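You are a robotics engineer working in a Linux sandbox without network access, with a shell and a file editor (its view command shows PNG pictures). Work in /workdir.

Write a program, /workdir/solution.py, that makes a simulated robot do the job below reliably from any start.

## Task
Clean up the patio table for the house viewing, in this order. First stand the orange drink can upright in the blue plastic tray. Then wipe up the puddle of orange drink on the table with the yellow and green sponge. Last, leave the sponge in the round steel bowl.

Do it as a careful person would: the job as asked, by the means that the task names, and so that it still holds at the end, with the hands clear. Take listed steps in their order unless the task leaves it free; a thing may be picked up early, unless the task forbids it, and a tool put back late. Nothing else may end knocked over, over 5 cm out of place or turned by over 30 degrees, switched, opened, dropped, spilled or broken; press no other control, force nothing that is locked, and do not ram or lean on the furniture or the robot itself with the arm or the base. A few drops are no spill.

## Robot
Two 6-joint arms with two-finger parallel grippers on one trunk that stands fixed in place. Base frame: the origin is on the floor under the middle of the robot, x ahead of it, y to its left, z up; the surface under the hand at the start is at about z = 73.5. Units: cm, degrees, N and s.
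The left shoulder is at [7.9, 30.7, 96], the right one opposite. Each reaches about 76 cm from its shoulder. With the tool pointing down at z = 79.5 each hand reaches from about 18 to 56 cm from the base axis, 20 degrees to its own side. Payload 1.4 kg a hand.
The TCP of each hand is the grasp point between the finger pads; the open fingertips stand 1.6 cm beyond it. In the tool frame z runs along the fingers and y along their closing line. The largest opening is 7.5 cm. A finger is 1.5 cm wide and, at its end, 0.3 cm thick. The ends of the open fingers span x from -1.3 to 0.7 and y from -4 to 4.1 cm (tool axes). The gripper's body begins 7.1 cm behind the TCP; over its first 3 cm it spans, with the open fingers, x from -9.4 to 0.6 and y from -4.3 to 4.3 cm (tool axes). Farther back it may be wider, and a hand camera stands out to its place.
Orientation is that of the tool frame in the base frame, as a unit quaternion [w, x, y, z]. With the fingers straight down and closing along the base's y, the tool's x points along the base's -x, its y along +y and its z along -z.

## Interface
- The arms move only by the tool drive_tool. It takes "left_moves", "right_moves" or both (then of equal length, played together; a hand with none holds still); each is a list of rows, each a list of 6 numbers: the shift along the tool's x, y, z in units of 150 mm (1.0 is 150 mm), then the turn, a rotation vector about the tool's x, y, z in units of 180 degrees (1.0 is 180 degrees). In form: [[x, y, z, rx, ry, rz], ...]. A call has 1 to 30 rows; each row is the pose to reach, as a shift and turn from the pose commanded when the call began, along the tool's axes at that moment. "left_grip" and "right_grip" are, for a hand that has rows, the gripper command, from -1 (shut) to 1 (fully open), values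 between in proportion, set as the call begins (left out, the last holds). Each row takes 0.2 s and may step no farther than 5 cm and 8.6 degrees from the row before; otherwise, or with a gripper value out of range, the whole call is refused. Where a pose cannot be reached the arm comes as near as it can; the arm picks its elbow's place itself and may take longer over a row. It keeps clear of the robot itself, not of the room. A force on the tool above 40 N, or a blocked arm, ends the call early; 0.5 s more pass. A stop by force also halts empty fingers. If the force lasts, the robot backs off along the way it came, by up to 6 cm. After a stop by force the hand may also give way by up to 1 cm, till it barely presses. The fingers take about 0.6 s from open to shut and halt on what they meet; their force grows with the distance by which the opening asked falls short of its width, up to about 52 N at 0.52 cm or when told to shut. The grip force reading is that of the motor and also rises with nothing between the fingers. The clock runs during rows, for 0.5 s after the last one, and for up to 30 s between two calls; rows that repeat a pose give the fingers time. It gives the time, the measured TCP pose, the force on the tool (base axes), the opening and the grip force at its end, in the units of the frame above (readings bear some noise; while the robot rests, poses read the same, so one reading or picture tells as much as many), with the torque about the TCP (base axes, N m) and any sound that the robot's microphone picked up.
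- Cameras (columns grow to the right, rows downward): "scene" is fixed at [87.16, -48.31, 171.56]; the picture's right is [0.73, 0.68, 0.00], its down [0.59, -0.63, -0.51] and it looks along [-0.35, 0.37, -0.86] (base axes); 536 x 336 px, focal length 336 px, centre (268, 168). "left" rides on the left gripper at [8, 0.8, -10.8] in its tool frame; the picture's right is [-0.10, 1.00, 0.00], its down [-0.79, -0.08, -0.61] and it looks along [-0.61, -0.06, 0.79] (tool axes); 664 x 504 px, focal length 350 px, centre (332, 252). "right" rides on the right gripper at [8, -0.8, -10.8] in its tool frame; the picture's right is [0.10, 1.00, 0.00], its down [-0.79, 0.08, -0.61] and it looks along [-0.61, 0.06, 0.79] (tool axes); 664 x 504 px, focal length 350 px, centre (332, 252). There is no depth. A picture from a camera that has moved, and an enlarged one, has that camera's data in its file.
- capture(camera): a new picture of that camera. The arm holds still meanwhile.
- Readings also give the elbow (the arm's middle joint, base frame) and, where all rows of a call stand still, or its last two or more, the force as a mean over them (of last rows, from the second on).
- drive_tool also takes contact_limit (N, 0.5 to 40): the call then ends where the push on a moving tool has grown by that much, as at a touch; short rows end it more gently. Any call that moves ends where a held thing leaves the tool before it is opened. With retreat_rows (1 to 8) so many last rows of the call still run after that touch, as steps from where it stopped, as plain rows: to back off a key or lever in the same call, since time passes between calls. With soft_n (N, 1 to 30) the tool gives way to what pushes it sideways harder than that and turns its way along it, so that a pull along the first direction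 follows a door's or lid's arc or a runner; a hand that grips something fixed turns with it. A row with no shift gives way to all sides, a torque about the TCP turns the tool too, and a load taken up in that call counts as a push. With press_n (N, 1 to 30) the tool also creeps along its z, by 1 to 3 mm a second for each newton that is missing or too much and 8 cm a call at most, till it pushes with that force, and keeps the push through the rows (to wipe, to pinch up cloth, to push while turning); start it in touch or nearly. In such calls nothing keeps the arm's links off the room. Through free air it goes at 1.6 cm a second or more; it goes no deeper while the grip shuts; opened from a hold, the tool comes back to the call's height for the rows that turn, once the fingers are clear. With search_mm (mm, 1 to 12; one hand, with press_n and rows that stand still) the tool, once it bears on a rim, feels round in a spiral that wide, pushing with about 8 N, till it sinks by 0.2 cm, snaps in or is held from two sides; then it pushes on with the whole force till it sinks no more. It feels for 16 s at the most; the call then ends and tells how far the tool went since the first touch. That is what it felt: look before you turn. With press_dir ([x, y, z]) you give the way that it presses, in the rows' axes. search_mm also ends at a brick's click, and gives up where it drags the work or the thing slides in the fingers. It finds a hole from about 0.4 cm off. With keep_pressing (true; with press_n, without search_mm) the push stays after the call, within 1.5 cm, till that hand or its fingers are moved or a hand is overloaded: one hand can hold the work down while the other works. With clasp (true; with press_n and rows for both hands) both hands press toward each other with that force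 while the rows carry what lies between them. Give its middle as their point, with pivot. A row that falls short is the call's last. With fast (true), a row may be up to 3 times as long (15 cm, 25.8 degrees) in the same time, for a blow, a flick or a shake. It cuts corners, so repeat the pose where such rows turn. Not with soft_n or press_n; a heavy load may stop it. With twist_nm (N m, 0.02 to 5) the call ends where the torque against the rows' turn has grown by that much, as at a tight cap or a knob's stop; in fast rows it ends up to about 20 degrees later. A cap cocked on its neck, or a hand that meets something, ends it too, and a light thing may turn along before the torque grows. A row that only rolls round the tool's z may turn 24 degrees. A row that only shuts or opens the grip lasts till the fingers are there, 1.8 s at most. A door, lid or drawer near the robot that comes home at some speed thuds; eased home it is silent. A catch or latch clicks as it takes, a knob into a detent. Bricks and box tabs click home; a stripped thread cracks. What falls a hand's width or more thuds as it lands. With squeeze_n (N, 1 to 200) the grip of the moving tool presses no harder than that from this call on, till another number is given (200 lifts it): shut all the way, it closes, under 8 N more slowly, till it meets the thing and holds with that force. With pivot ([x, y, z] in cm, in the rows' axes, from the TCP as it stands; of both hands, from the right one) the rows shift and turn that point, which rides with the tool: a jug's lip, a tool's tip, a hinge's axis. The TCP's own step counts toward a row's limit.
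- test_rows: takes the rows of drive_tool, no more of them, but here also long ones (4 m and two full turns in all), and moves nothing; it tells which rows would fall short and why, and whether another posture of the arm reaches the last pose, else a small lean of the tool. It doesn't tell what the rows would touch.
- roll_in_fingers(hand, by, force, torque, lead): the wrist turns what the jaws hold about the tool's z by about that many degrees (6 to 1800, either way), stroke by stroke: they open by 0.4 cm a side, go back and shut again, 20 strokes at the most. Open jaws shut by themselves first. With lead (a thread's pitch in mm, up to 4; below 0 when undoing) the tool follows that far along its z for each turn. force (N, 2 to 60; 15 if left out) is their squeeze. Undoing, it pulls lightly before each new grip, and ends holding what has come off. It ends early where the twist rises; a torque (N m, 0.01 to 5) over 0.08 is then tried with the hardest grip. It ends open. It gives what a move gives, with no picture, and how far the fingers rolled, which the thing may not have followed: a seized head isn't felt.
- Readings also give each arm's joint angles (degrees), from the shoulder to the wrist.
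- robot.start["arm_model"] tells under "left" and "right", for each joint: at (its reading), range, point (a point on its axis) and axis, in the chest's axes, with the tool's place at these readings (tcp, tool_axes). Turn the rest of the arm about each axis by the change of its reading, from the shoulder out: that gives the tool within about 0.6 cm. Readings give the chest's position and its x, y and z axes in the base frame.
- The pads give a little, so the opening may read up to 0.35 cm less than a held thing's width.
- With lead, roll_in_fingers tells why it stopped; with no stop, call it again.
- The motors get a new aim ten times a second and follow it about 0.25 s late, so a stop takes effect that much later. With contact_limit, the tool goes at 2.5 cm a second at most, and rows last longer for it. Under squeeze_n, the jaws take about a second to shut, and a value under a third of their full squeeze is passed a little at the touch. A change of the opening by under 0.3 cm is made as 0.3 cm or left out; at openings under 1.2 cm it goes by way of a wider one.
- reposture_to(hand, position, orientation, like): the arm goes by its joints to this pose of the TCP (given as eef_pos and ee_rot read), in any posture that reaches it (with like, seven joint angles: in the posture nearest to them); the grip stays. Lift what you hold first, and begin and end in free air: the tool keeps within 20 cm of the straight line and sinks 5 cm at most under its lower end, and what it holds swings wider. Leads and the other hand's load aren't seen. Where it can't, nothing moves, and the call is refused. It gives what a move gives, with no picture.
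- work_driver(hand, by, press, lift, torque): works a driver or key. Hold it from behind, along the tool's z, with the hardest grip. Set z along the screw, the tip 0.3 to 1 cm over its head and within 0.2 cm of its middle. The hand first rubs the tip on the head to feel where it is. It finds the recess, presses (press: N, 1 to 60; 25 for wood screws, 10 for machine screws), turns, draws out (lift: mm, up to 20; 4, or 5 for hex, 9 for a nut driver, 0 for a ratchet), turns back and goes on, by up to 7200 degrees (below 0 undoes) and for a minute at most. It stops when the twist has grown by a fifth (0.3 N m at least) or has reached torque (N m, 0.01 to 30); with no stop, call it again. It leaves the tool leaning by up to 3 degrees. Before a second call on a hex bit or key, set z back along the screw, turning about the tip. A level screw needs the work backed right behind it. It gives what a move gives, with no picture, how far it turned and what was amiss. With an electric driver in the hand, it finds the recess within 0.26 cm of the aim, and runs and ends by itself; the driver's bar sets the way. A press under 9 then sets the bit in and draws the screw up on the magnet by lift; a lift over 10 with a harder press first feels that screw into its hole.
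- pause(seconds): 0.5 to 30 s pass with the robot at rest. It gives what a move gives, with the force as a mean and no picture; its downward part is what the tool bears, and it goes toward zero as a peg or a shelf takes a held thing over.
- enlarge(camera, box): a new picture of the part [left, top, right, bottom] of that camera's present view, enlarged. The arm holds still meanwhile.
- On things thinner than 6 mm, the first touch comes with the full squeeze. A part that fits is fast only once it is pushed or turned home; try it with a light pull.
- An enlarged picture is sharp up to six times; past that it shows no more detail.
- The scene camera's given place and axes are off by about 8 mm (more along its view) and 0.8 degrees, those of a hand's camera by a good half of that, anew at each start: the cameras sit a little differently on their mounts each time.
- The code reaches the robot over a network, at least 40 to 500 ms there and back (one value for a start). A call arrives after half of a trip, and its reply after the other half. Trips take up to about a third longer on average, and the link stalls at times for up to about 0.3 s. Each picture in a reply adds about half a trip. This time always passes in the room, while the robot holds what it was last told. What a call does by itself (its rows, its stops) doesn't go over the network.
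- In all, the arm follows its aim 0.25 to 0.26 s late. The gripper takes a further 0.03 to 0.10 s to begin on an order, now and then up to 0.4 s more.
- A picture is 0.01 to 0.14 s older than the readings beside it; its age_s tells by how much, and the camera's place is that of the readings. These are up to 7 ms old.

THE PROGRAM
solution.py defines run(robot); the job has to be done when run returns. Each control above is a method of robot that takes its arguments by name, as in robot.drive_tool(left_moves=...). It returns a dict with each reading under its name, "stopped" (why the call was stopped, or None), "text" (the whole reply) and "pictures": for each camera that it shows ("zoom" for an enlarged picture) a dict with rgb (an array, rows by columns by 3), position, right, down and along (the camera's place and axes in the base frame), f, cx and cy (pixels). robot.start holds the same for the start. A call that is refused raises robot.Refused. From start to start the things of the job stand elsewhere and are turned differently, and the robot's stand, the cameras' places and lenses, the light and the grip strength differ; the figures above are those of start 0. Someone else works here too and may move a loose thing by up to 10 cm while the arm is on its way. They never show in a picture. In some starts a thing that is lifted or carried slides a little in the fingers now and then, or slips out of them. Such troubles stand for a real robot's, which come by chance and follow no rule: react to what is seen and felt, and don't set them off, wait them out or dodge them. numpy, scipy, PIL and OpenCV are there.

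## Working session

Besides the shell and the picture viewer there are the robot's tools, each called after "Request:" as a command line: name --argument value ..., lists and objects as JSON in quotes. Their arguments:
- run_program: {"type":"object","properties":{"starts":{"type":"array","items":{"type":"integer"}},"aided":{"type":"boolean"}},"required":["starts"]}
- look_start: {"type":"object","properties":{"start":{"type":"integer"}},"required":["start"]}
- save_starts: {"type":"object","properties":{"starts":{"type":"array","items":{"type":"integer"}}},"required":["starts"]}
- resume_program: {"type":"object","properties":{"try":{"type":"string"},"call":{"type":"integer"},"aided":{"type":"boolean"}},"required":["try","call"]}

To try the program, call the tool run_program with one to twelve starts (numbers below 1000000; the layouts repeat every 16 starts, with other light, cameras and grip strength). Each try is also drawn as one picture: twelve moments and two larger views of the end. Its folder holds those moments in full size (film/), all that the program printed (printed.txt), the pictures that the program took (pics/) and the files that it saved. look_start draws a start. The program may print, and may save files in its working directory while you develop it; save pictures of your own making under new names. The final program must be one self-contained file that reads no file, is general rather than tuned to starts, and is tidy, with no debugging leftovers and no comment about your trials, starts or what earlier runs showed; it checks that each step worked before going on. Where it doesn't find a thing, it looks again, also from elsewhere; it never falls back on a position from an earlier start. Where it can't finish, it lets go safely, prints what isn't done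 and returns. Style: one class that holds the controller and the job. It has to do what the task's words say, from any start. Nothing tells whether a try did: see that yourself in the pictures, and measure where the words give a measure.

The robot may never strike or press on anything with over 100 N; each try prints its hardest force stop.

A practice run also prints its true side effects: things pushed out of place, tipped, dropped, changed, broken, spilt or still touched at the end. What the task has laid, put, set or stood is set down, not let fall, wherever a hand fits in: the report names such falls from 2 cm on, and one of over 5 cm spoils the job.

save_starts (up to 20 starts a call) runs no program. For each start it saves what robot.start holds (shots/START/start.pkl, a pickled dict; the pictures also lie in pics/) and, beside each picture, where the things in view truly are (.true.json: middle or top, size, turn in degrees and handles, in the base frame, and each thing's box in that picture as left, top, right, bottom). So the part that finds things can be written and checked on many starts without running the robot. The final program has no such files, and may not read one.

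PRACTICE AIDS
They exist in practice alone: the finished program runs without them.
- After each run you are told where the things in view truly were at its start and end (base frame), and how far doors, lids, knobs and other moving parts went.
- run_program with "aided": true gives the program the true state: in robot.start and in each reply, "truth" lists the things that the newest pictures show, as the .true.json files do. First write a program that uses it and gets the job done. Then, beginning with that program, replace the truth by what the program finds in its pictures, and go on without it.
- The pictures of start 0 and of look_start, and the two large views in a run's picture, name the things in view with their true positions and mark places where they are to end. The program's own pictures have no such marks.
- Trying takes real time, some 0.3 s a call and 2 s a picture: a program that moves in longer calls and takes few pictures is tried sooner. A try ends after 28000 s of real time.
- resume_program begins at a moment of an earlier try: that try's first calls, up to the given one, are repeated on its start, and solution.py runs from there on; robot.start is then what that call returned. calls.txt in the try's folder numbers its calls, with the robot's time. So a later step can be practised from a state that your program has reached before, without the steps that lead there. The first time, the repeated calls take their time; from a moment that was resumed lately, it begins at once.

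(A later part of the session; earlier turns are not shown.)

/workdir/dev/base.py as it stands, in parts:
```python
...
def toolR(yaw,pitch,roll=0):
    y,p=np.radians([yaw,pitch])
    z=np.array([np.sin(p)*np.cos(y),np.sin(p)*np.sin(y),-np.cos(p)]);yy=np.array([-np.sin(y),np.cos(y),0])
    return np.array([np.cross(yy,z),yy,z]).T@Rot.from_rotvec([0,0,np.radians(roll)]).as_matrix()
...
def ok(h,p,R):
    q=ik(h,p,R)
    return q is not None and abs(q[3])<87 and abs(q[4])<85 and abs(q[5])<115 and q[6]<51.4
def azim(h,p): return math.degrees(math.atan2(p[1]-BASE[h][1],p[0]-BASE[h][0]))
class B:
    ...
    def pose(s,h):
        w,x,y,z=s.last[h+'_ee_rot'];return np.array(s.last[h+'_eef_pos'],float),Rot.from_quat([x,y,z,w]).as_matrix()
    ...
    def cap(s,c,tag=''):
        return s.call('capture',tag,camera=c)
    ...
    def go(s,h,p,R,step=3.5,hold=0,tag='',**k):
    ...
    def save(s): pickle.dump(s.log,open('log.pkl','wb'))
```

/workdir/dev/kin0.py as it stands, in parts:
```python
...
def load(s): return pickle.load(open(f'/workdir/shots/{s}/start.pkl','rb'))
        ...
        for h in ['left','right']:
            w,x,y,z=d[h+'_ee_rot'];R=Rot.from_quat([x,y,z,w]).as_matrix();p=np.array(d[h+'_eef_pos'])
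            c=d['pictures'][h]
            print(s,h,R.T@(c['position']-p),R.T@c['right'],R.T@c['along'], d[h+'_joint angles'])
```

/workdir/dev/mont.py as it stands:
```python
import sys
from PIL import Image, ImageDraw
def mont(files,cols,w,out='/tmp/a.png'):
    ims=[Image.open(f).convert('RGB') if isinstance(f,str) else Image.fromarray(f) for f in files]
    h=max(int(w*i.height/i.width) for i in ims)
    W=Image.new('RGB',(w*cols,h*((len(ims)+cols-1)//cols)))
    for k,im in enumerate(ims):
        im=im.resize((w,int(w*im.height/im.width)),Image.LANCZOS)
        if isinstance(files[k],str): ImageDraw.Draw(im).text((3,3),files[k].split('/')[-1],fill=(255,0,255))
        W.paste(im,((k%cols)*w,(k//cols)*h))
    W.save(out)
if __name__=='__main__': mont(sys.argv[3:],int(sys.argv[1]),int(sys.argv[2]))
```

Request:
run_program --starts '[0]' --aided true

```text
start 0: the program ran to its end; ended at 40 s after 48 calls; force stops 0; side effects: sponge was laid on the spill, not wiped over it; picture: runs/006_start0/film.png
truly, at the start (base frame, cm): drink can middle [62.2, 8.8, 79.3], turned 50.0 degrees; blue plastic tray middle [80.5, -25.0, 76.2], turned -132.0 degrees; sponge middle [47.9, -29.6, 75.1]; dog bowl middle [35.6, -10.4, 76.2], turned -129.0 degrees
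truly, at the end (base frame, cm): drink can middle [78.2, -27.3, 79.6], turned 17.0 degrees; blue plastic tray middle [80.5, -25.0, 76.2], turned -132.0 degrees; sponge middle [47.9, -29.6, 75.1]; dog bowl middle [35.6, -10.4, 76.2], turned -129.0 degrees; drink can ring pull middle [78.0, -26.7, 85.3], turned to -0.0 degrees (shut 0.0, open 100.0); salt shaker middle [84.9, -42.4, 77.9], turned 135.0 degrees
truly, parts that move: drink can ring pull turns from 0 (shut) to 100 (open) degrees: -0 at the start, -0 to -0 on the way, -0 at the end
23] rot [-0.1  0.1 -0.1] F [-6.0, -4.1, 2.3] g 7.5 0.1 
 r t 13.7 at [62.33  8.84 82.12] err [0.13 0.04 0.12] rot [ 0.2 -0.3 -0.2] F [-5.8, -4.6, 1.3] g 7.5 0.1 
   CAN [62.2, 8.8, 79.3] 0 [73.5, 85.0] TRAY [80.5, -25.0, 76.2]
grip r t 15.2 at [62.36  8.83 82.11] F [-7.9, -5.3, 1.7] g 6.6 30.7 
grip r t 16.2 at [62.33  8.87 82.13] F [-3.0, -2.7, 1.5] g 6.6 30.8 
   CAN [62.3, 8.6, 79.3] 0 [73.5, 85.0] TRAY [80.5, -25.0, 76.2]
 r t 17.7 at [61.84  8.56 82.27] err [-0.36 -0.24 -2.73] rot [-1.1  1.6  0.2] F [4.4, 2.4, -3.9] g 6.6 30.0 
   CAN [61.8, 8.3, 79.3] 0 [73.5, 85.0] TRAY [80.5, -25.0, 76.2]
 r t 19.4 at [60.95  7.78 86.94] err [-1.25 -1.02 -3.06] rot [-3.4  4.7 -0.2] F [7.1, 4.6, -5.7] g 6.6 29.5 
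   CAN [60.8, 7.4, 83.8] 4 [77.8, 89.8] TRAY [80.5, -25.0, 76.2]
 r t 23.5 at [ 76.01 -26.46  90.48] err [-0.36  0.88  0.68] rot [ 3.6 -0.2 -0.4] F [1.9, 0.9, -1.8] g 6.6 29.9 
 r t 24.4 at [ 76.33 -27.15  89.53] err [-0.04  0.19 -0.27] rot [0.6 0.6 0.4] F [-14.7, -0.7, -3.4] g 6.6 29.3 
   CAN [76.5, -27.2, 86.7] 2 [80.8, 92.6] TRAY [80.5, -25.0, 76.2]
 r t 26.2 at [ 76.95 -27.36  83.97] err [ 0.58 -0.02  0.17] rot [ 0.3  0.  -0.2] F [-3.2, -0.4, -1.8] g 6.6 30.3 
   CAN [77.1, -27.4, 81.1] 3 [75.2, 87.0] TRAY [80.5, -25.0, 76.2]
down r t 27.5 at [ 77.03 -27.39  83.73] F [-0.3, 0.8, -1.6] g 6.6 29.8 
   CAN [77.2, -27.4, 80.9] 3 [75.0, 86.8] TRAY [80.5, -25.0, 76.2]
down r t 28.8 at [ 77.01 -27.33  83.15] F [-5.1, 0.9, -1.4] g 6.6 29.6 
   CAN [77.2, -27.4, 80.3] 3 [74.4, 86.2] TRAY [80.5, -25.0, 76.2]
down r t 30.1 at [ 77.03 -27.42  82.55] F [-16.0, 0.4, 0.6] g 6.6 29.9 
   CAN [77.2, -27.4, 79.8] 2 [73.8, 85.7] TRAY [80.5, -25.0, 76.2]
down r t 31.3 at [ 77.22 -27.39  82.63] F [-1.1, 0.2, -0.3] g 6.6 30.5 
   CAN [77.4, -27.4, 79.8] 3 [73.8, 85.7] TRAY [80.5, -25.0, 76.2]
down r t 32.6 at [ 77.52 -27.39  82.55] F [-9.4, 0.3, 0.6] g 6.6 30.5 
   CAN [77.7, -27.4, 79.8] 3 [73.8, 85.7] TRAY [80.5, -25.0, 76.2]
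down r t 33.9 at [ 77.71 -27.36  82.51] F [-9.3, -0.2, 0.3] g 6.57 28.9 
   CAN [77.8, -27.4, 79.7] 2 [73.8, 85.6] TRAY [80.5, -25.0, 76.2]
down r t 35.1 at [ 77.96 -27.36  82.44] F [-10.3, -0.5, 0.5] g 6.57 29.0 
   CAN [78.1, -27.4, 79.7] 2 [73.8, 85.6] TRAY [80.5, -25.0, 76.2]
grip r t 36.4 at [ 78.45 -27.37  83.34] F [-8.5, 0.3, -0.2] g 7.5 0.0 
   CAN [78.2, -27.3, 79.6] 0 [73.9, 85.4] TRAY [80.5, -25.0, 76.2]
back r t 39.5 at [ 68.75 -27.71  87.54] F [6.3, 0.3, -2.5] g 7.5 0.0 
   CAN [78.2, -27.3, 79.6] 0 [73.9, 85.4] TRAY [80.5, -25.0, 76.2]
```

```bash
cd /workdir/runs/006_start0; head -16 printed.txt | cut -c1-200; python3 /workdir/dev/mont.py 4 420 $(ls pics/*right.png | grep -v 000_)
```

```text
 r t 2.6 at [48.8  -0.77 96.23] err [-0.23 -0.48  0.23] rot [ 0.1  0.3 -0.6] F [-8.4, -6.2, -2.9] g 7.5 0.0 
 r t 4.2 at [52.33  2.06 88.42] err [0.57 0.47 0.5 ] rot [ 0.2 -0.6  0. ] F [1.0, 0.3, 4.4] g 7.5 0.1 
 r t 5.1 at [51.63  1.61 87.41] err [-0.13  0.02 -0.51] rot [-0.3  0.3  0.1] F [2.3, 1.4, 0.0] g 7.5 0.0 
   CAN [62.2, 8.8, 79.3] 0 [73.5, 85.0] TRAY [80.5, -25.0, 76.2]
 r t 6.6 at [56.11  4.62 85.61] err [-0.12 -0.06  0.23] rot [ 0.1 -0.2  0.2] F [-8.1, -5.2, 2.3] g 7.5 0.1 
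 r t 7.4 at [56.13  4.65 85.33] err [-0.1  -0.03 -0.05] rot [-0.  -0.   0.1] F [-7.7, -5.6, 2.8] g 7.5 0.0 
   CAN [62.2, 8.8, 79.3] 0 [73.5, 85.0] TRAY [80.5, -25.0, 76.2]
 r t 8.7 at [58.83  6.6  83.99] err [-0.01  0.12  0.09] rot [ 0.  -0.2  0.3] F [-9.0, -7.6, 2.6] g 7.5 0.1 
 r t 9.6 at [58.96  6.51 84.09] err [0.12 0.03 0.19] rot [ 0.2 -0.2  0.1] F [-1.8, -1.5, 1.3] g 7.5 0.1 
   CAN [62.2, 8.8, 79.3] 0 [73.5, 85.0] TRAY [80.5, -25.0, 76.2]
 r t 10.9 at [60.67  7.83 82.84] err [-0.04  0.06 -0.01] rot [0.  0.3 0.1] F [-9.9, -7.0, 2.6] g 7.5 0.0 
 r t 11.8 at [60.75  7.82 82.91] err [0.04 0.05 0.06] rot [0.1 0.2 0.1] F [-2.7, -1.9, 1.3] g 7.5 0.1 
   CAN [62.2, 8.8, 79.3] 0 [73.5, 85.0] TRAY [80.5, -25.0, 76.2]
 r t 12.9 at [62.    8.7  81.77] err [-0.2  -0.1  -0.23] rot [-0.1  0.1 -0.1] F [-6.0, -4.1, 2.3] g 7.5 0.1 
 r t 13.7 at [62.33  8.84 82.12] err [0.13 0.04 0.12] rot [ 0.2 -0.3 -0.2] F [-5.8, -4.6, 1.3] g 7.5 0.1 
   CAN [62.2, 8.8, 79.3] 0 [73.5, 85.0] TRAY [80.5, -25.0, 76.2]
```

View /tmp/a.png

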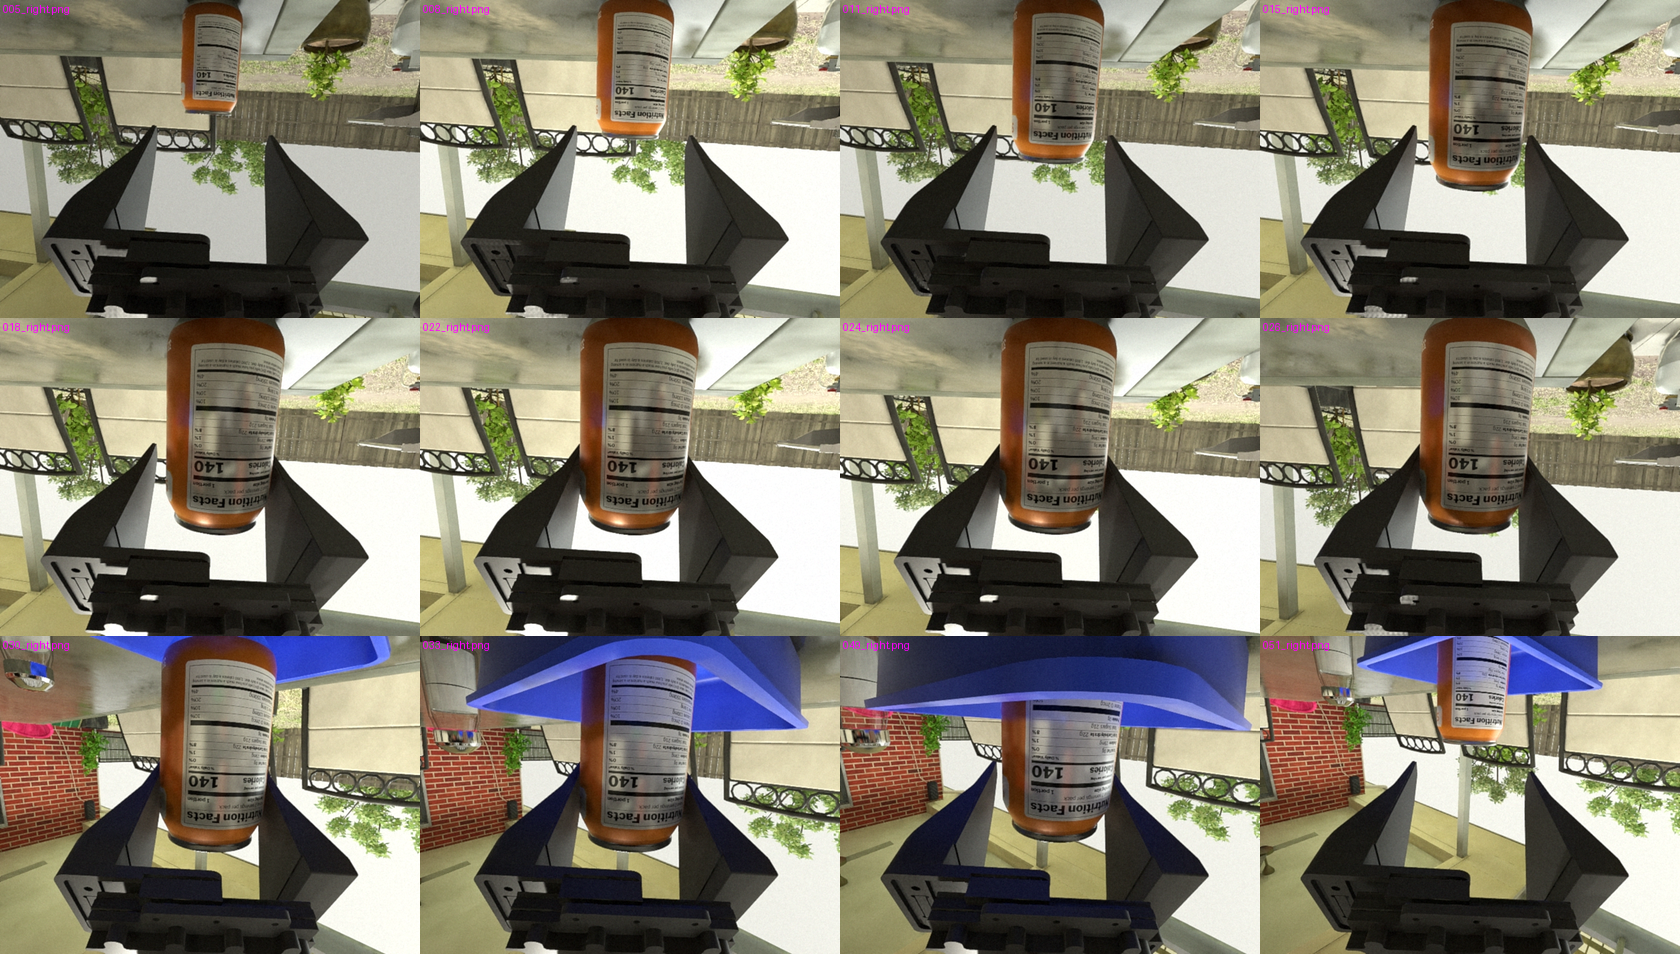

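```bash
cd /workdir/dev
python3 - <<'E'
from kin0 import *
import cv2
from mont import mont
ims=[]
for s in (0,2,4,7,22,17):
  for h in ('left','right'):
    c=load(s)['pictures'][h]['rgb'];ims.append(np.ascontiguousarray(c[160:330,170:490]))
mont(ims,3,560)
for h in ('left','right'):
    d=load(0);c=d['pictures'][h];w,x,y,z=d[h+'_ee_rot'];R=Rot.from_quat([x,y,z,w]).as_matrix()
    A=np.array([c['right'],c['down'],c['along']])@R;o=np.array([8,.8 if h=='left' else -.8,-10.8]);print(A.round(4))
    for P in ([.7,-3.9,1.6],[.7,3.9,1.6],[-.3,-3.9,1.6],[-.3,3.9,1.6],[-1.3,3.9,1.6],[0,0,0]):
        X=A@(P-o);print(h,P,332+350*X[0]/X[2],252+350*X[1]/X[2],X[2])
E
```

```text
[[-0.1   1.   -0.  ]
 [-0.79 -0.08 -0.61]
 [-0.61 -0.06  0.79]]
left [0.7, -3.9, 1.6] 235.85588179688926 216.41390590532708 14.52694546918467
left [0.7, 3.9, 1.6] 425.8102612844334 200.23622806118055 14.074384659028418
left [-0.3, -3.9, 1.6] 241.96230464934405 236.04786415176474 15.136024293528155
left [-0.3, 3.9, 1.6] 424.22546996307995 221.14638664507422 14.683463483371904
left [-1.3, 3.9, 1.6] 422.7669183231891 240.39090526527286 15.292542307715388
left [0, 0, 0] 330.98959533814116 245.51978562535714 13.461475318172823
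[[ 0.1   1.   -0.  ]
 [-0.79  0.08 -0.61]
 [-0.61  0.06  0.79]]
right [0.7, -3.9, 1.6] 236.37804541053674 200.4543928415471 14.05729927697157
right [0.7, 3.9, 1.6] 426.34145880646383 216.6928479023945 14.546136924369211
right [-0.3, -3.9, 1.6] 237.97075421748548 221.38835296871062 14.66539927697157
right [-0.3, 3.9, 1.6] 420.2600545391192 236.29992417244708 15.154236924369211
right [-1.3, 3.9, 1.6] 414.647882969022 254.3941457005882 15.762336924369212
right [0, 0, 0] 331.33676050416113 245.77497903027245 13.46126540311355
```

View /tmp/a.png

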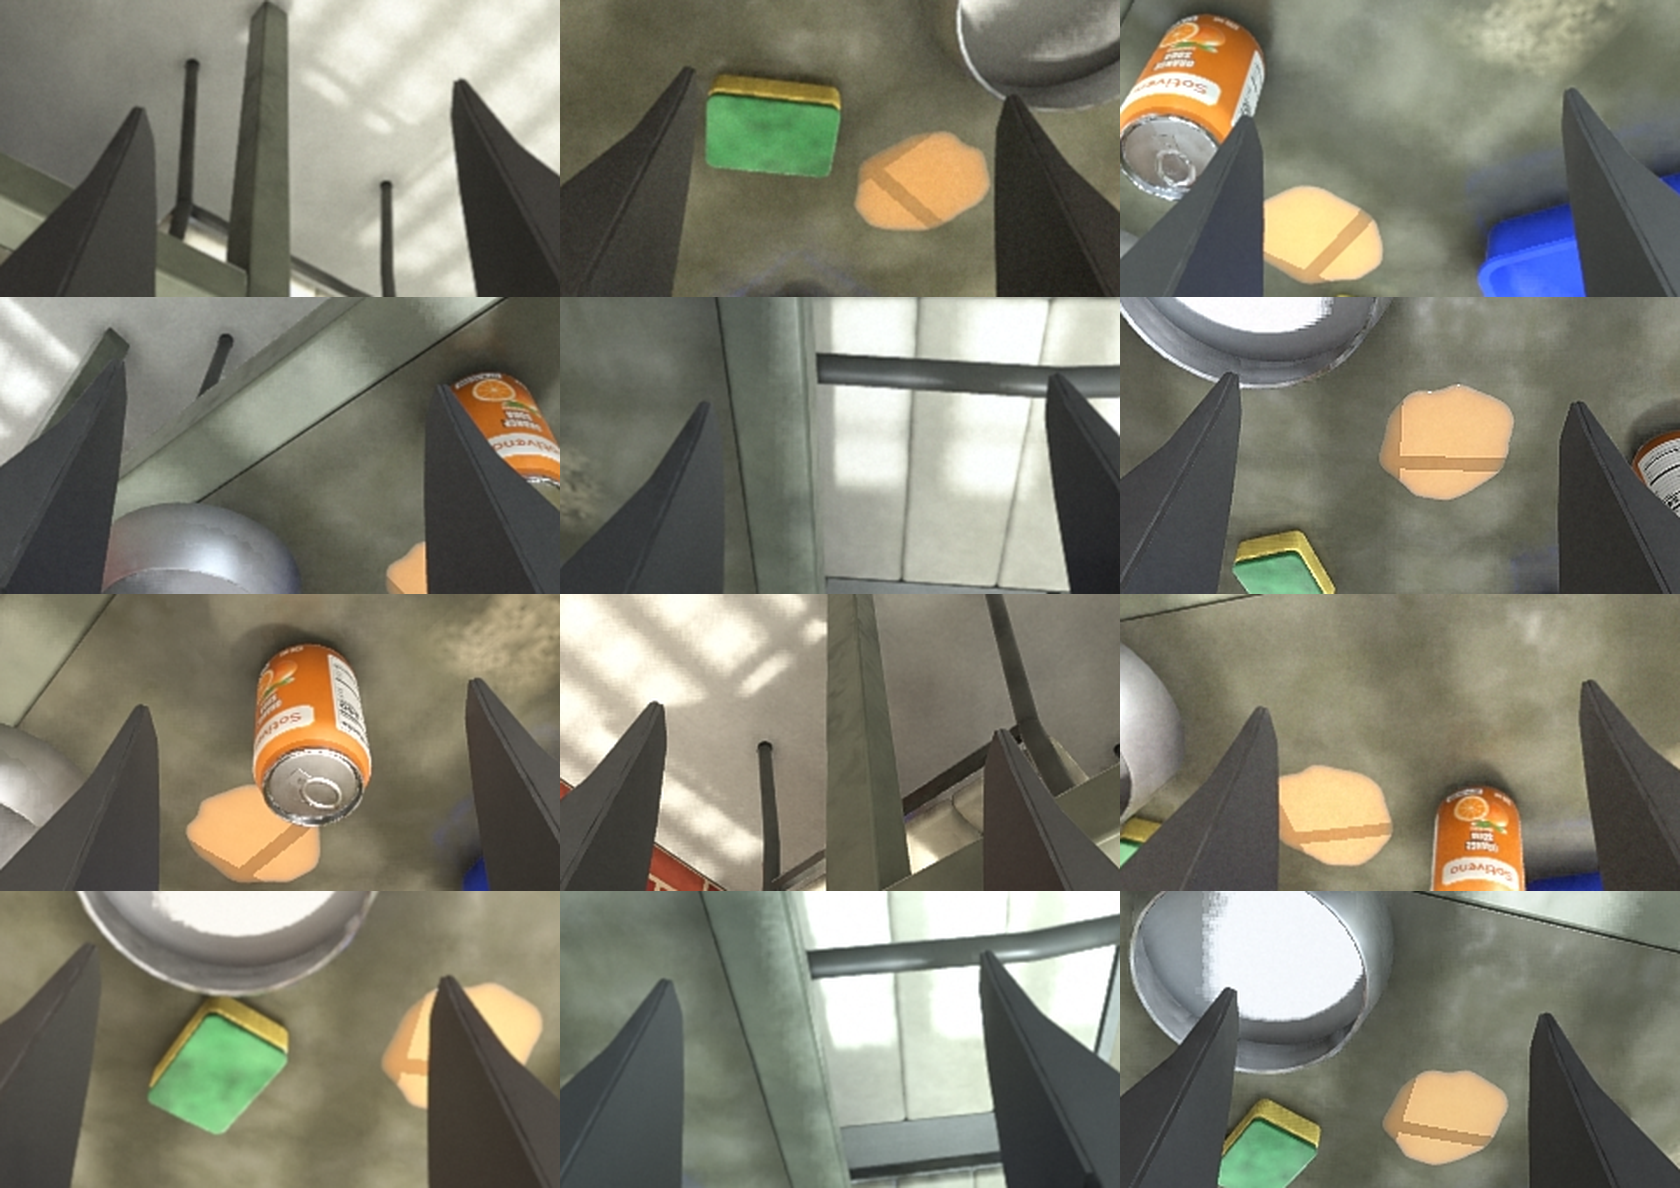

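```bash
cd /workdir/dev; cat > fing.py <<'E'
from kin0 import *
import cv2
from mont import mont
def dens(P,step):
    P=np.array(P,float);o=[];n=[]
    for a,b in zip(P[:-1],P[1:]):
        L=np.linalg.norm(b-a);k=max(1,int(L/step));t=(np.arange(k)+.5)/k
        o.append(a+t[:,None]*(b-a));d=(b-a)/L;n.append(np.tile([d[1],-d[0]],(k,1)))
    return np.concatenate(o),np.concatenate(n)
T=[[(204,283),(233,246),(246.5,221.7),(253.4,222.3),(258.6,245.7),(259,274)],[(433,262),(429,228),(429,208),(435,206),(452,233),(480,266)]]
def grads(rgb):
    g=np.log(cv2.GaussianBlur(rgb.astype(np.float32),(0,0),1).mean(2)+8)
    return cv2.Sobel(g,-1,1,0)/8,cv2.Sobel(g,-1,0,1)/8
ims=[];sh=[]
for s in range(32):
    for h in ('left','right'):
        im=load(s)['pictures'][h]['rgb']
        if h=='right': im=np.ascontiguousarray(im[:,::-1])
        gx,gy=grads(im);r=[]
        for t in T:
            p,n=dens(t,2);p=p.round().astype(int);S=0
            for (x,y),(a,b) in zip(p,n): S=S+np.tanh((a*gx[y-35:y+36,x-35:x+36]+b*gy[y-35:y+36,x-35:x+36])/.05)
            k=np.unravel_index(S.argmax(),S.shape);r+=[k[1]-35,k[0]-35,S.max()/len(p)]
        ims.append(im);sh.append(r)
sh=np.array(sh);print(sh[:,[0,1,3,4]].mean(0),sh[:,[0,1,3,4]].std(0),sh[:,[2,5]].min(0));print((sh[:,3]-sh[:,0]),(sh[:,4]-sh[:,1]))
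out=[]
for j in (0,3):
    m=sh[:,j:j+2].mean(0)
    M=np.mean([cv2.warpAffine(im.astype(np.float32),np.float32([[1,0,m[0]-q[j]],[0,1,m[1]-q[j+1]]]),(664,504)) for im,q in zip(ims,sh)],0)
    out.append(M)
M=np.concatenate([out[0][:,:332],out[1][:,332:]],1);np.save('meanfinger.npy',M)
g=M.mean(2)
for y in list(range(196,232,3))+list(range(232,330,12)):
    row=g[y];bg=np.median(row[290:370]);d=row<(bg+62)/2
    e=np.nonzero(np.diff(d[60:620].astype(int)))[0]+61
    print(y+.5,e)
mont([np.clip(M*1.5,0,255).astype(np.uint8)],1,1000)
E
python3 fing.py
```

```text
[-12.2   -8.06  -5.06  -8.86] [ 8.32  9.94  8.01 15.43] [0.54 0.45]
[  1.  -6.   1.  14.   1.   0.   5.   1.   5.  13.  18.  11.   7.   1.   6.  10.   8.  12.   6.   7.  29.  14.   4.   7.   9.  23.  17.   3.   4.   4.   5.
   3.  10.   4.  -1.  -4.  15. -16.  12.  16.  -3.   5.  14.   1.   3.  20.  13.   0.   7.   5.  10.  -1.  12.  21.  12.  -4.  12.   9.   8.   3.   9.  10.
  12.   0.] [ -2. -15.  -5.  -8.  -4. -18.   8.  -3.   5.  -9.  19.  22.  -3. -16.  16. -25.  -1.  -6.  -1. -15.  -7. -13.  12.  -7.  -4.   2.  -8. -10.   1.  -7.  25.
   1.  -7. -10.  -3.  -6.  32. -30.   4. -11.  12. -13.  17.  -5.  -7. -14.  18.  33.  20.  -2.  -7.  -8.   3.  -7.  -1.  -9.  22.  -7.  -4.  -7.  -4.  -8.
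  34.   0.]
196.5 []
199.5 []
202.5 []
205.5 []
208.5 [426 435]
211.5 [426 437]
214.5 [426 440]
217.5 [234 243 425 442]
220.5 [232 243 425 445]
223.5 [230 244 425 447]
226.5 [228 245 425 450]
229.5 [226 246 425 453]
232.5 [223 247 425 455]
244.5 [215 248 426 466]
256.5 [206 249 427 482]
268.5 [194 249 429 497]
280.5 [182 249 431 512]
292.5 [169 249 433 528]
304.5 [157 249 435 543]
316.5 [144 249 436 558]
328.5 [131 249 438 572]
```

View /tmp/a.png

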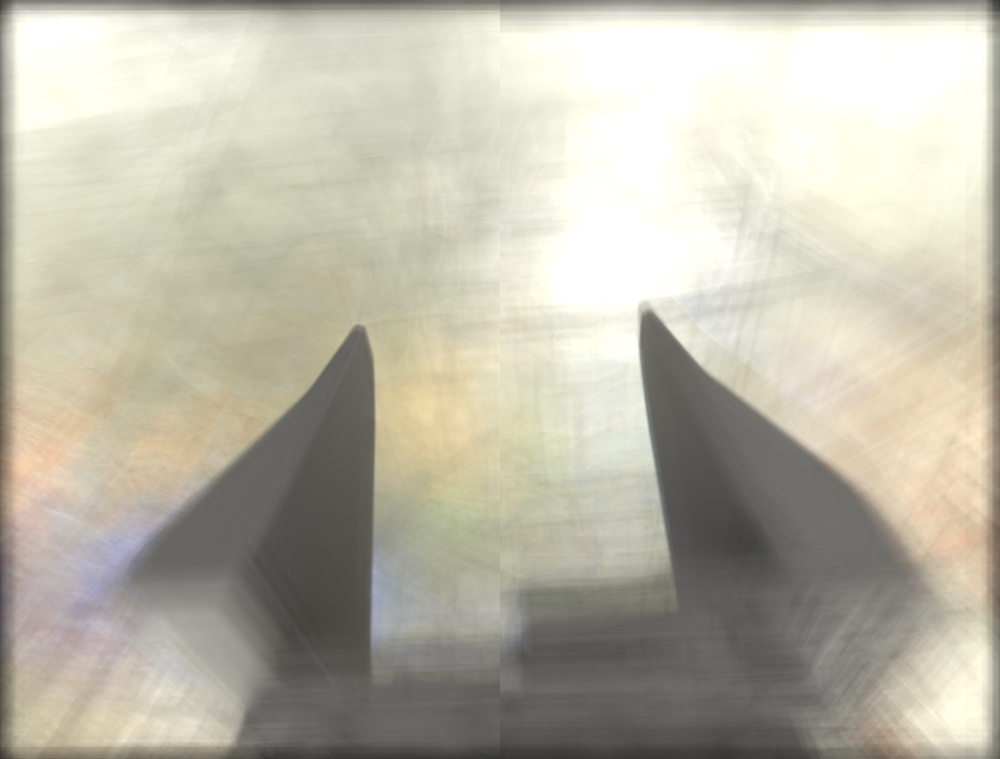

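```bash
cd /workdir/dev; cat > fing2.py <<'E'
from kin0 import *
import cv2
from mont import mont
A=np.array([[-.0995,.995,0],[-.788,-.0788,-.611],[-.608,-.0608,.792]]);O=np.array([8,.8,-10.8])
def back(u,v,ax,val):
    r=np.array([(u-332)/350.1,(v-252)/350.1,1])@A;return O+r*(val-O[ax])/r[ax]
P=[back(u,v,0,.7) for u,v in [(169,292.5),(194,268.5),(206,256.5),(215,244.5),(235.5,215.7)]]+[back(u,v,1,-3.75) for u,v in [(242.3,215.7),(248,240),(249.5,256),(249,304)]]
print(np.array(P))
def pr(P):
    X=(np.array(P)-O)@A.T;return np.c_[332+350.1*X[:,0]/X[:,2],252+350.1*X[:,1]/X[:,2]]
print(pr(np.array(P)*[1,-1,1]))
for u,v in [(85,385),(165,385),(615,385),(570,322),(115,340)]: print(back(u,v,0,.7))
E
python3 fing2.py
```

```text
[[ 0.7  -5.16 -2.73]
 [ 0.7  -4.7  -1.61]
 [ 0.7  -4.46 -0.97]
 [ 0.7  -4.32 -0.26]
 [ 0.7  -3.98  1.72]
 [ 0.59 -3.75  1.85]
 [-0.54 -3.75  1.66]
 [-1.12 -3.75  1.26]
 [-2.35 -3.75 -0.45]]
[[499.95 267.93]
 [472.52 246.72]
 [459.54 236.17]
 [449.93 225.19]
 [428.29 198.93]
 [421.62 200.12]
 [421.04 225.72]
 [422.19 242.24]
 [429.03 291.18]]
[ 0.7  -6.11 -5.92]
[ 0.7  -4.   -6.05]
[ 0.7   6.07 -6.66]
[ 0.7   6.06 -4.93]
[ 0.7  -6.04 -4.54]
```

```bash
cd /workdir/dev; cat > v1.py <<'E'
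import math
from types import SimpleNamespace
import cv2
import numpy as np
from scipy.optimize import least_squares
from scipy.spatial.transform import Rotation

TABLE = 73.5

def turn(degrees):
    return Rotation.from_rotvec(np.radians(degrees)).as_matrix()

def ring(radius, z, count=36):
    a = np.linspace(0, 2 * np.pi, count, endpoint=False)
    return np.c_[radius * np.cos(a), radius * np.sin(a), np.full(count, z)]

def slab(length, width, corner, z):
    a = np.radians([q + d for q in (0, 90, 180, 270) for d in (0.1, 22, 45, 68, 89.9)])
    c, s = np.cos(a), np.sin(a)
    return np.c_[np.sign(c) * (length / 2 - corner) + corner * c, np.sign(s) * (width / 2 - corner) + corner * s, np.full(len(a), z)]

SHAPES = {
    "can": np.vstack([ring(r, z) for r, z in ((2.9, 0.35), (3.3, 0.9), (3.3, 9.9), (2.75, 10.9))]),
    "tray": np.vstack([slab(22, 16, 2, 5.5), slab(22, 16, 2, 5.2), slab(18.8, 12.8, 1.5, 0.2)]),
    "sponge": np.vstack([slab(9, 6, 0.7, 3.2), slab(9, 6, 0.7, 2.35)]),
    "bowl": ring(7.8, 5.45, 48),
}

def placed(points, pose):
    c, s = math.cos(math.radians(pose[2])), math.sin(math.radians(pose[2]))
    return points @ np.array([[c, s, 0], [-s, c, 0], [0, 0, 1]]) + [pose[0], pose[1], TABLE]

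FINGER = np.array([[0.7, 5.16, -2.73], [0.7, 4.7, -1.61], [0.7, 4.46, -0.97], [0.7, 4.32, -0.26], [0.7, 3.98, 1.72],
                   [0.59, 3.75, 1.85], [-0.54, 3.75, 1.66], [-1.12, 3.75, 1.26], [-2.35, 3.75, -0.45]])

def project(view, points):
    local = (points - view.origin) @ view.axes.T
    return view.centre + view.f * local[..., :2] / np.maximum(local[..., 2:], 1.0)

def on_plane(view, pixels, z):
    pixels = np.atleast_2d(pixels)
    rays = np.c_[(pixels - view.centre) / view.f, np.ones(len(pixels))] @ view.axes
    return view.origin + rays * ((z - view.origin[2]) / np.minimum(rays[:, 2:], -1e-3))

def corrected(view, error):
    rot = turn(error[:3])
    return SimpleNamespace(**{**vars(view), "axes": view.axes @ rot.T, "origin": view.pivot + rot @ (view.origin - view.pivot) + error[3:]})

def sample(image, pixels):
    x = np.clip(pixels[..., 0].astype(int), 0, image.shape[1] - 1)
    y = np.clip(pixels[..., 1].astype(int), 0, image.shape[0] - 1)
    return image[y, x]

def hull_of(pixels):
    return pixels[cv2.convexHull(pixels.astype(np.float32), returnPoints=False)[:, 0]]

def outside(hull, pixels):
    edge = np.roll(hull, -1, 0) - hull
    normal = np.c_[edge[:, 1], -edge[:, 0]] / (np.hypot(*edge.T)[:, None] + 1e-9)
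    return (pixels @ normal.T - (normal * hull).sum(1)).max(1)

def edge_field(rgb):
    grey = np.log(cv2.GaussianBlur(rgb.astype(np.float32), (0, 0), 1).mean(2) + 8)
    field = np.dstack([cv2.Sobel(grey, -1, 1, 0), cv2.Sobel(grey, -1, 0, 1)]) / 8
    return field / (np.linalg.norm(field, axis=2, keepdims=True) + 0.03)

def mount_offset(camera, field):
    """camera: in tool axes"""
    points, normals = [], []
    for side in (-1, 1):
        line = FINGER * [1, side, 1]
        for a, b in zip(line, line[1:]):
            du, dv = np.diff(project(camera, np.array([a, b])), axis=0)[0]
            length = math.hypot(du, dv)
            count = int(length / 4) + 2
            points += [a + (b - a) * (i + 0.5) / count for i in range(count)]
            normals += [(-side * dv / length, side * du / length)] * count
    points, normals = np.array(points), np.array(normals)
    best = np.zeros(3)
    for across, along, counts in ((1.1, 1.0, (37, 9)), (0.09, 0.3, (9, 9))):
        lateral, depth = np.linspace(-across, across, counts[0]), np.linspace(-along, along, counts[1])
        shifts = best + np.stack(np.meshgrid(lateral, lateral, depth), -1).reshape(-1, 3) @ camera.axes
        score = (sample(field, project(camera, points - shifts[:, None])) * normals).sum(2).mean(1)
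        best = shifts[score.argmax()]
    return best, score.max()

def make_view(pic, tcp=None, rot=None):
    axes = np.array([pic["right"], pic["down"], pic["along"]], float)
    u, _, vt = np.linalg.svd(axes)
    rgb = np.asarray(pic["rgb"])
    hsv = cv2.cvtColor(cv2.GaussianBlur(rgb.astype(np.float32) / 255, (0, 0), 0.7), cv2.COLOR_RGB2HSV)
    origin = np.array(pic["position"], float)
    return SimpleNamespace(rgb=rgb, hsv=hsv, origin=origin, axes=u @ vt, f=pic["f"], centre=np.array([pic["cx"], pic["cy"]]),
                           pivot=origin if tcp is None else tcp, hidden=np.zeros(rgb.shape[:2], np.uint8))

def in_tool(view, tcp, rot):
    return SimpleNamespace(origin=rot.T @ (view.origin - tcp), axes=view.axes @ rot, f=view.f, centre=view.centre)

def hide_gripper(view, tcp, rot, width, margin=5):
    parts = [np.array([[0.7, y, z] for y in (-6.2, 6.2) for z in (-6.0, -9)] + [[-9, y, -6.0] for y in (-6.2, 6.2)])]
    for side in (-1, 1):
        shift = [0, (width - 7.5) / 2, 0]
        parts += [(part + shift) * [1, side, 1] for part in (FINGER[2:], np.vstack([FINGER[[0, 2, 8]], [[0.7, 6.2, -4.7], [0.7, 6.2, -6.6], [-7, 3.75, -6.6]]]))]
    for part in parts:
        hull = hull_of(project(view, tcp + part @ rot.T)).astype(np.int32)
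        cv2.fillPoly(view.hidden, [hull], 1)
        cv2.polylines(view.hidden, [hull], True, 1, 2 * margin)

COLOURS = {  # hue range, saturations to try, least value
    "can": (14, 38, (0.45, 0.56, 0.66), 0.12),
    "tray": (212, 250, (0.33, 0.48), 0.1),
    "sponge": (92, 170, (0.22, 0.3), 0.1),
}

def outlines(view, kind):
    low, high, saturations, dark = COLOURS[kind]
    hue, sat, val = view.hsv.transpose(2, 0, 1)
    blind = cv2.dilate(view.hidden, np.ones((3, 3)))
    blind[:3] = blind[-3:] = 1
    blind[:, :3] = blind[:, -3:] = 1
    for least in saturations:
        mask = ((hue > low) & (hue < high) & (sat > least) & (val > dark) & (view.hidden == 0)).astype(np.uint8)
        mask = cv2.morphologyEx(mask, cv2.MORPH_OPEN, np.ones((2, 2)), anchor=(0, 0))
        yield mask, blind
E
cat > fing3.py <<'E'
from kin0 import *
from v1 import *
from mont import mont
import time
res=[];ims=[]
for s in range(32):
    d=load(s)
    for h in ('left','right'):
        w,x,y,z=d[h+'_ee_rot'];R=Rot.from_quat([x,y,z,w]).as_matrix();p=np.array(d[h+'_eef_pos'])
        v=make_view(d['pictures'][h],p,R);t=time.time()
        o,sc=mount_offset(in_tool(v,p,R),edge_field(v.rgb));res.append(np.r_[o*[1,1 if h=='left' else -1,1],sc,time.time()-t])
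        v.origin=v.origin+R@o;hide_gripper(v,p,R,7.5)
        im=v.rgb.copy()
        for sd in (-1,1):
            for u in project(v,p+(FINGER*[1,sd,1])@R.T): cv2.circle(im,tuple(int(a) for a in u),1,(255,0,0),-1)
        cs,_=cv2.findContours(v.hidden,cv2.RETR_LIST,cv2.CHAIN_APPROX_NONE);cv2.drawContours(im,cs,-1,(0,255,0),1)
        ims.append(im[160:])
res=np.array(res);print(res.mean(0),res.std(0),res.min(0),res.max(0))
k=np.argsort(res[:,3])[:6];print(k,res[k]);mont([ims[i] for i in k],2,800)
E
python3 fing3.py
```

```text
[-0.07 -0.06  0.41  0.75  0.12] [0.37 0.32 0.46 0.07 0.02] [-1.01 -0.75 -0.63  0.5   0.11] [0.86 0.58 1.13 0.88 0.21]
[20 62 30 10 25 36] [[ 0.07 -0.71  0.63  0.5   0.12]
 [ 0.11  0.09  0.94  0.59  0.11]
 [ 0.54  0.22  0.44  0.6   0.12]
 [-0.66 -0.15  0.94  0.62  0.12]
 [-0.27  0.24  0.98  0.63  0.12]
 [ 0.18  0.36  0.99  0.64  0.12]]
```

View /tmp/a.png

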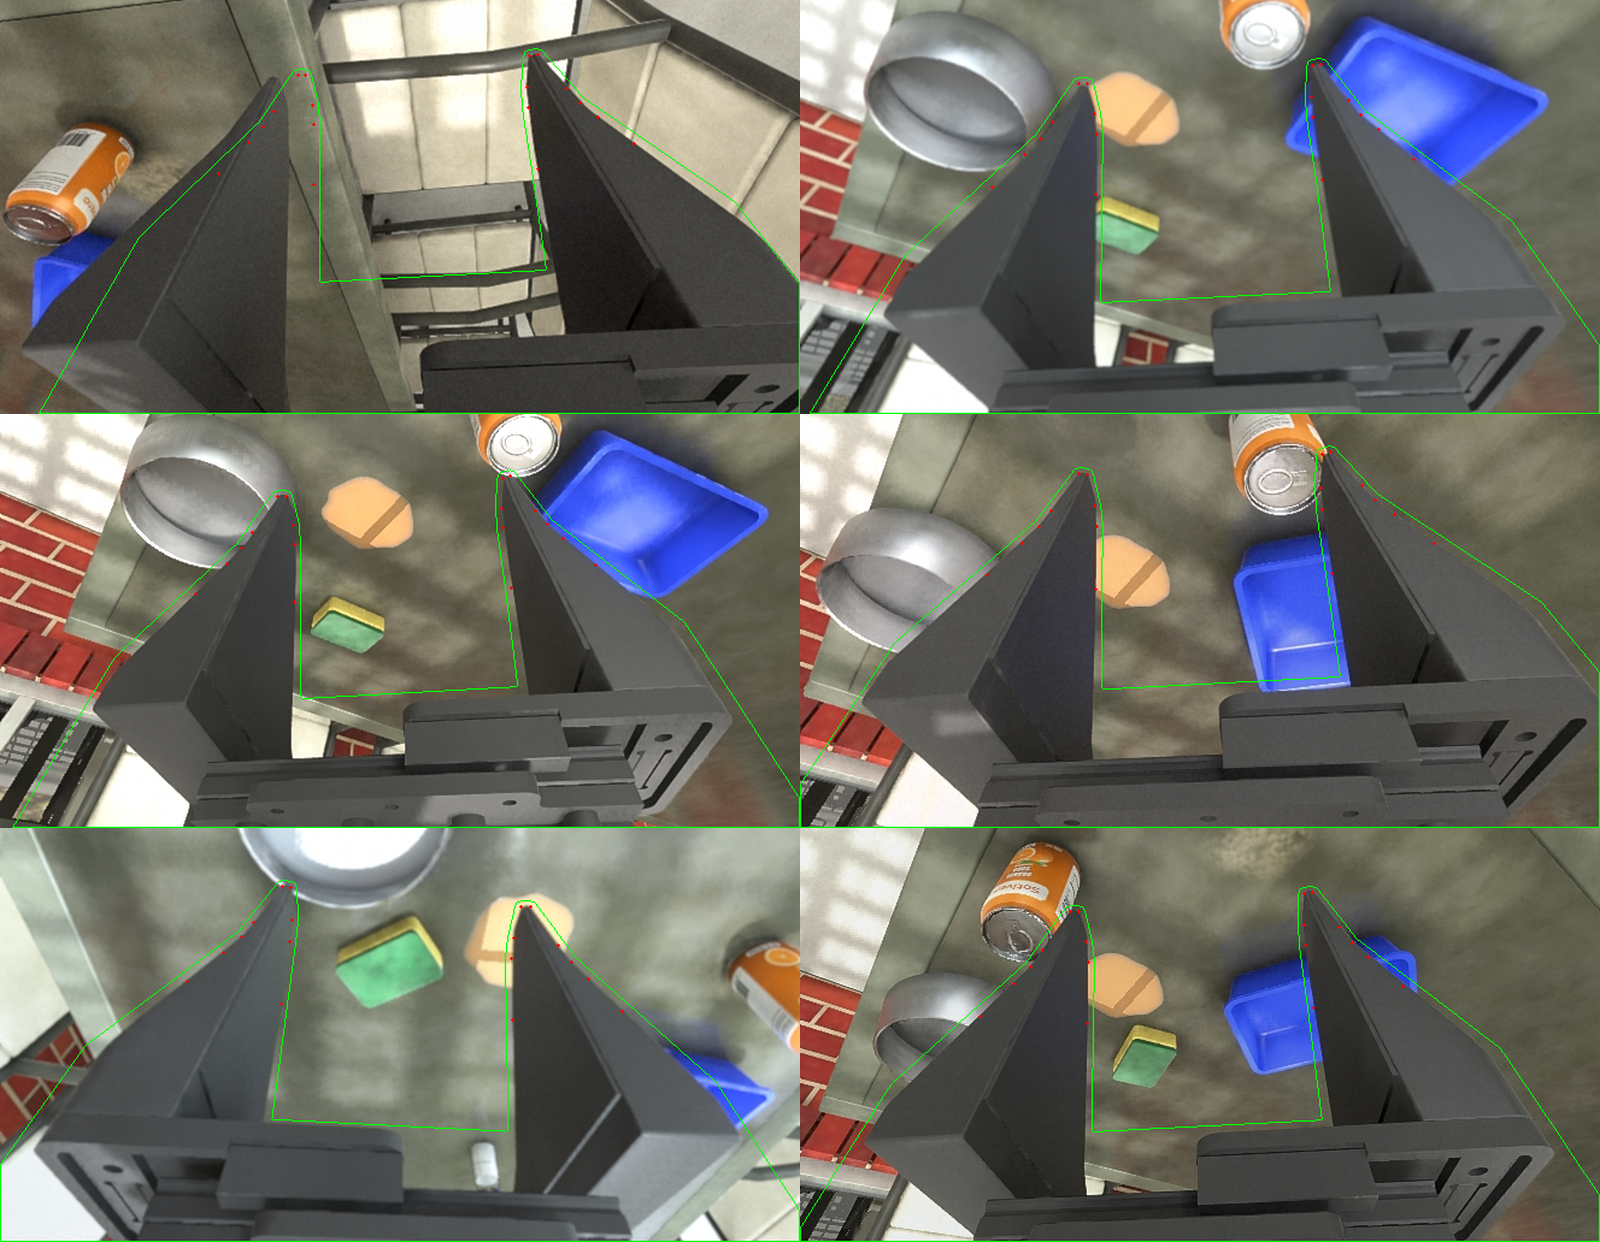

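```bash
cd /workdir/dev; python3 - <<'E'
s=open('v1.py').read()
s=s.replace("((1.1, 1.0, (37, 9)), (0.09, 0.3, (9, 9)))","((1.5, 2.0, (43, 17)), (0.1, 0.3, (9, 9)))")
open('v1.py','w').write(s)
E
python3 fing3.py
cat > ../solution.py <<'E'
E
cat base.py > ../solution.py; cat >> ../solution.py <<'E'
def run(robot):
    b=B(robot)
    try:
        T={k:np.array(v['centre']) for k,v in b.truth.items()}
        for h,sg in (('left',1),('right',-1)):
            b.go(h,[27,30*sg,100],toolR(0,0))
        for h,sg in (('left',1),('right',-1)):
            for name,pitch,dist,roll in (('dog bowl',0,24,0),('sponge',15,20,0),('sponge',30,12,35),('drink can',20,22,0),('drink can',45,18,0),('drink can',60,12,0),('blue plastic tray',25,25,0),('blue plastic tray',45,17,0)):
                if name not in T: continue
                P=T[name];R=toolR(azim(h,P)+roll,pitch);p=P-dist*R[:,2]
                p[2]=max(p[2],90 if pitch<50 else 86)
                if not ok(h,p,R) or (sg*p[1]<-8): continue
                q=p.copy();q[2]=max(q[2],93)
                if ok(h,q,R): b.go(h,q,R)
                b.go(h,p,R);b.cap(h)
                if ok(h,q,R): b.go(h,q,R)
            b.go(h,[27,30*sg,100],toolR(0,0))
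        b.cap('scene')
    finally: b.save()
E
```

```text
[-0.09 -0.05  0.44  0.76  0.28] [0.39 0.31 0.5  0.07 0.04] [-1.01 -0.74 -0.65  0.58  0.24] [0.83 0.59 1.93 0.88 0.46]
[62 30 10 25 15 36] [[ 0.1   0.1   1.03  0.58  0.25]
 [ 0.57  0.23  0.36  0.6   0.33]
 [-0.67 -0.14  0.96  0.63  0.27]
 [-0.27  0.23  0.98  0.63  0.26]
 [ 0.5  -0.35  1.08  0.64  0.34]
 [ 0.2   0.35  0.91  0.64  0.26]]
```

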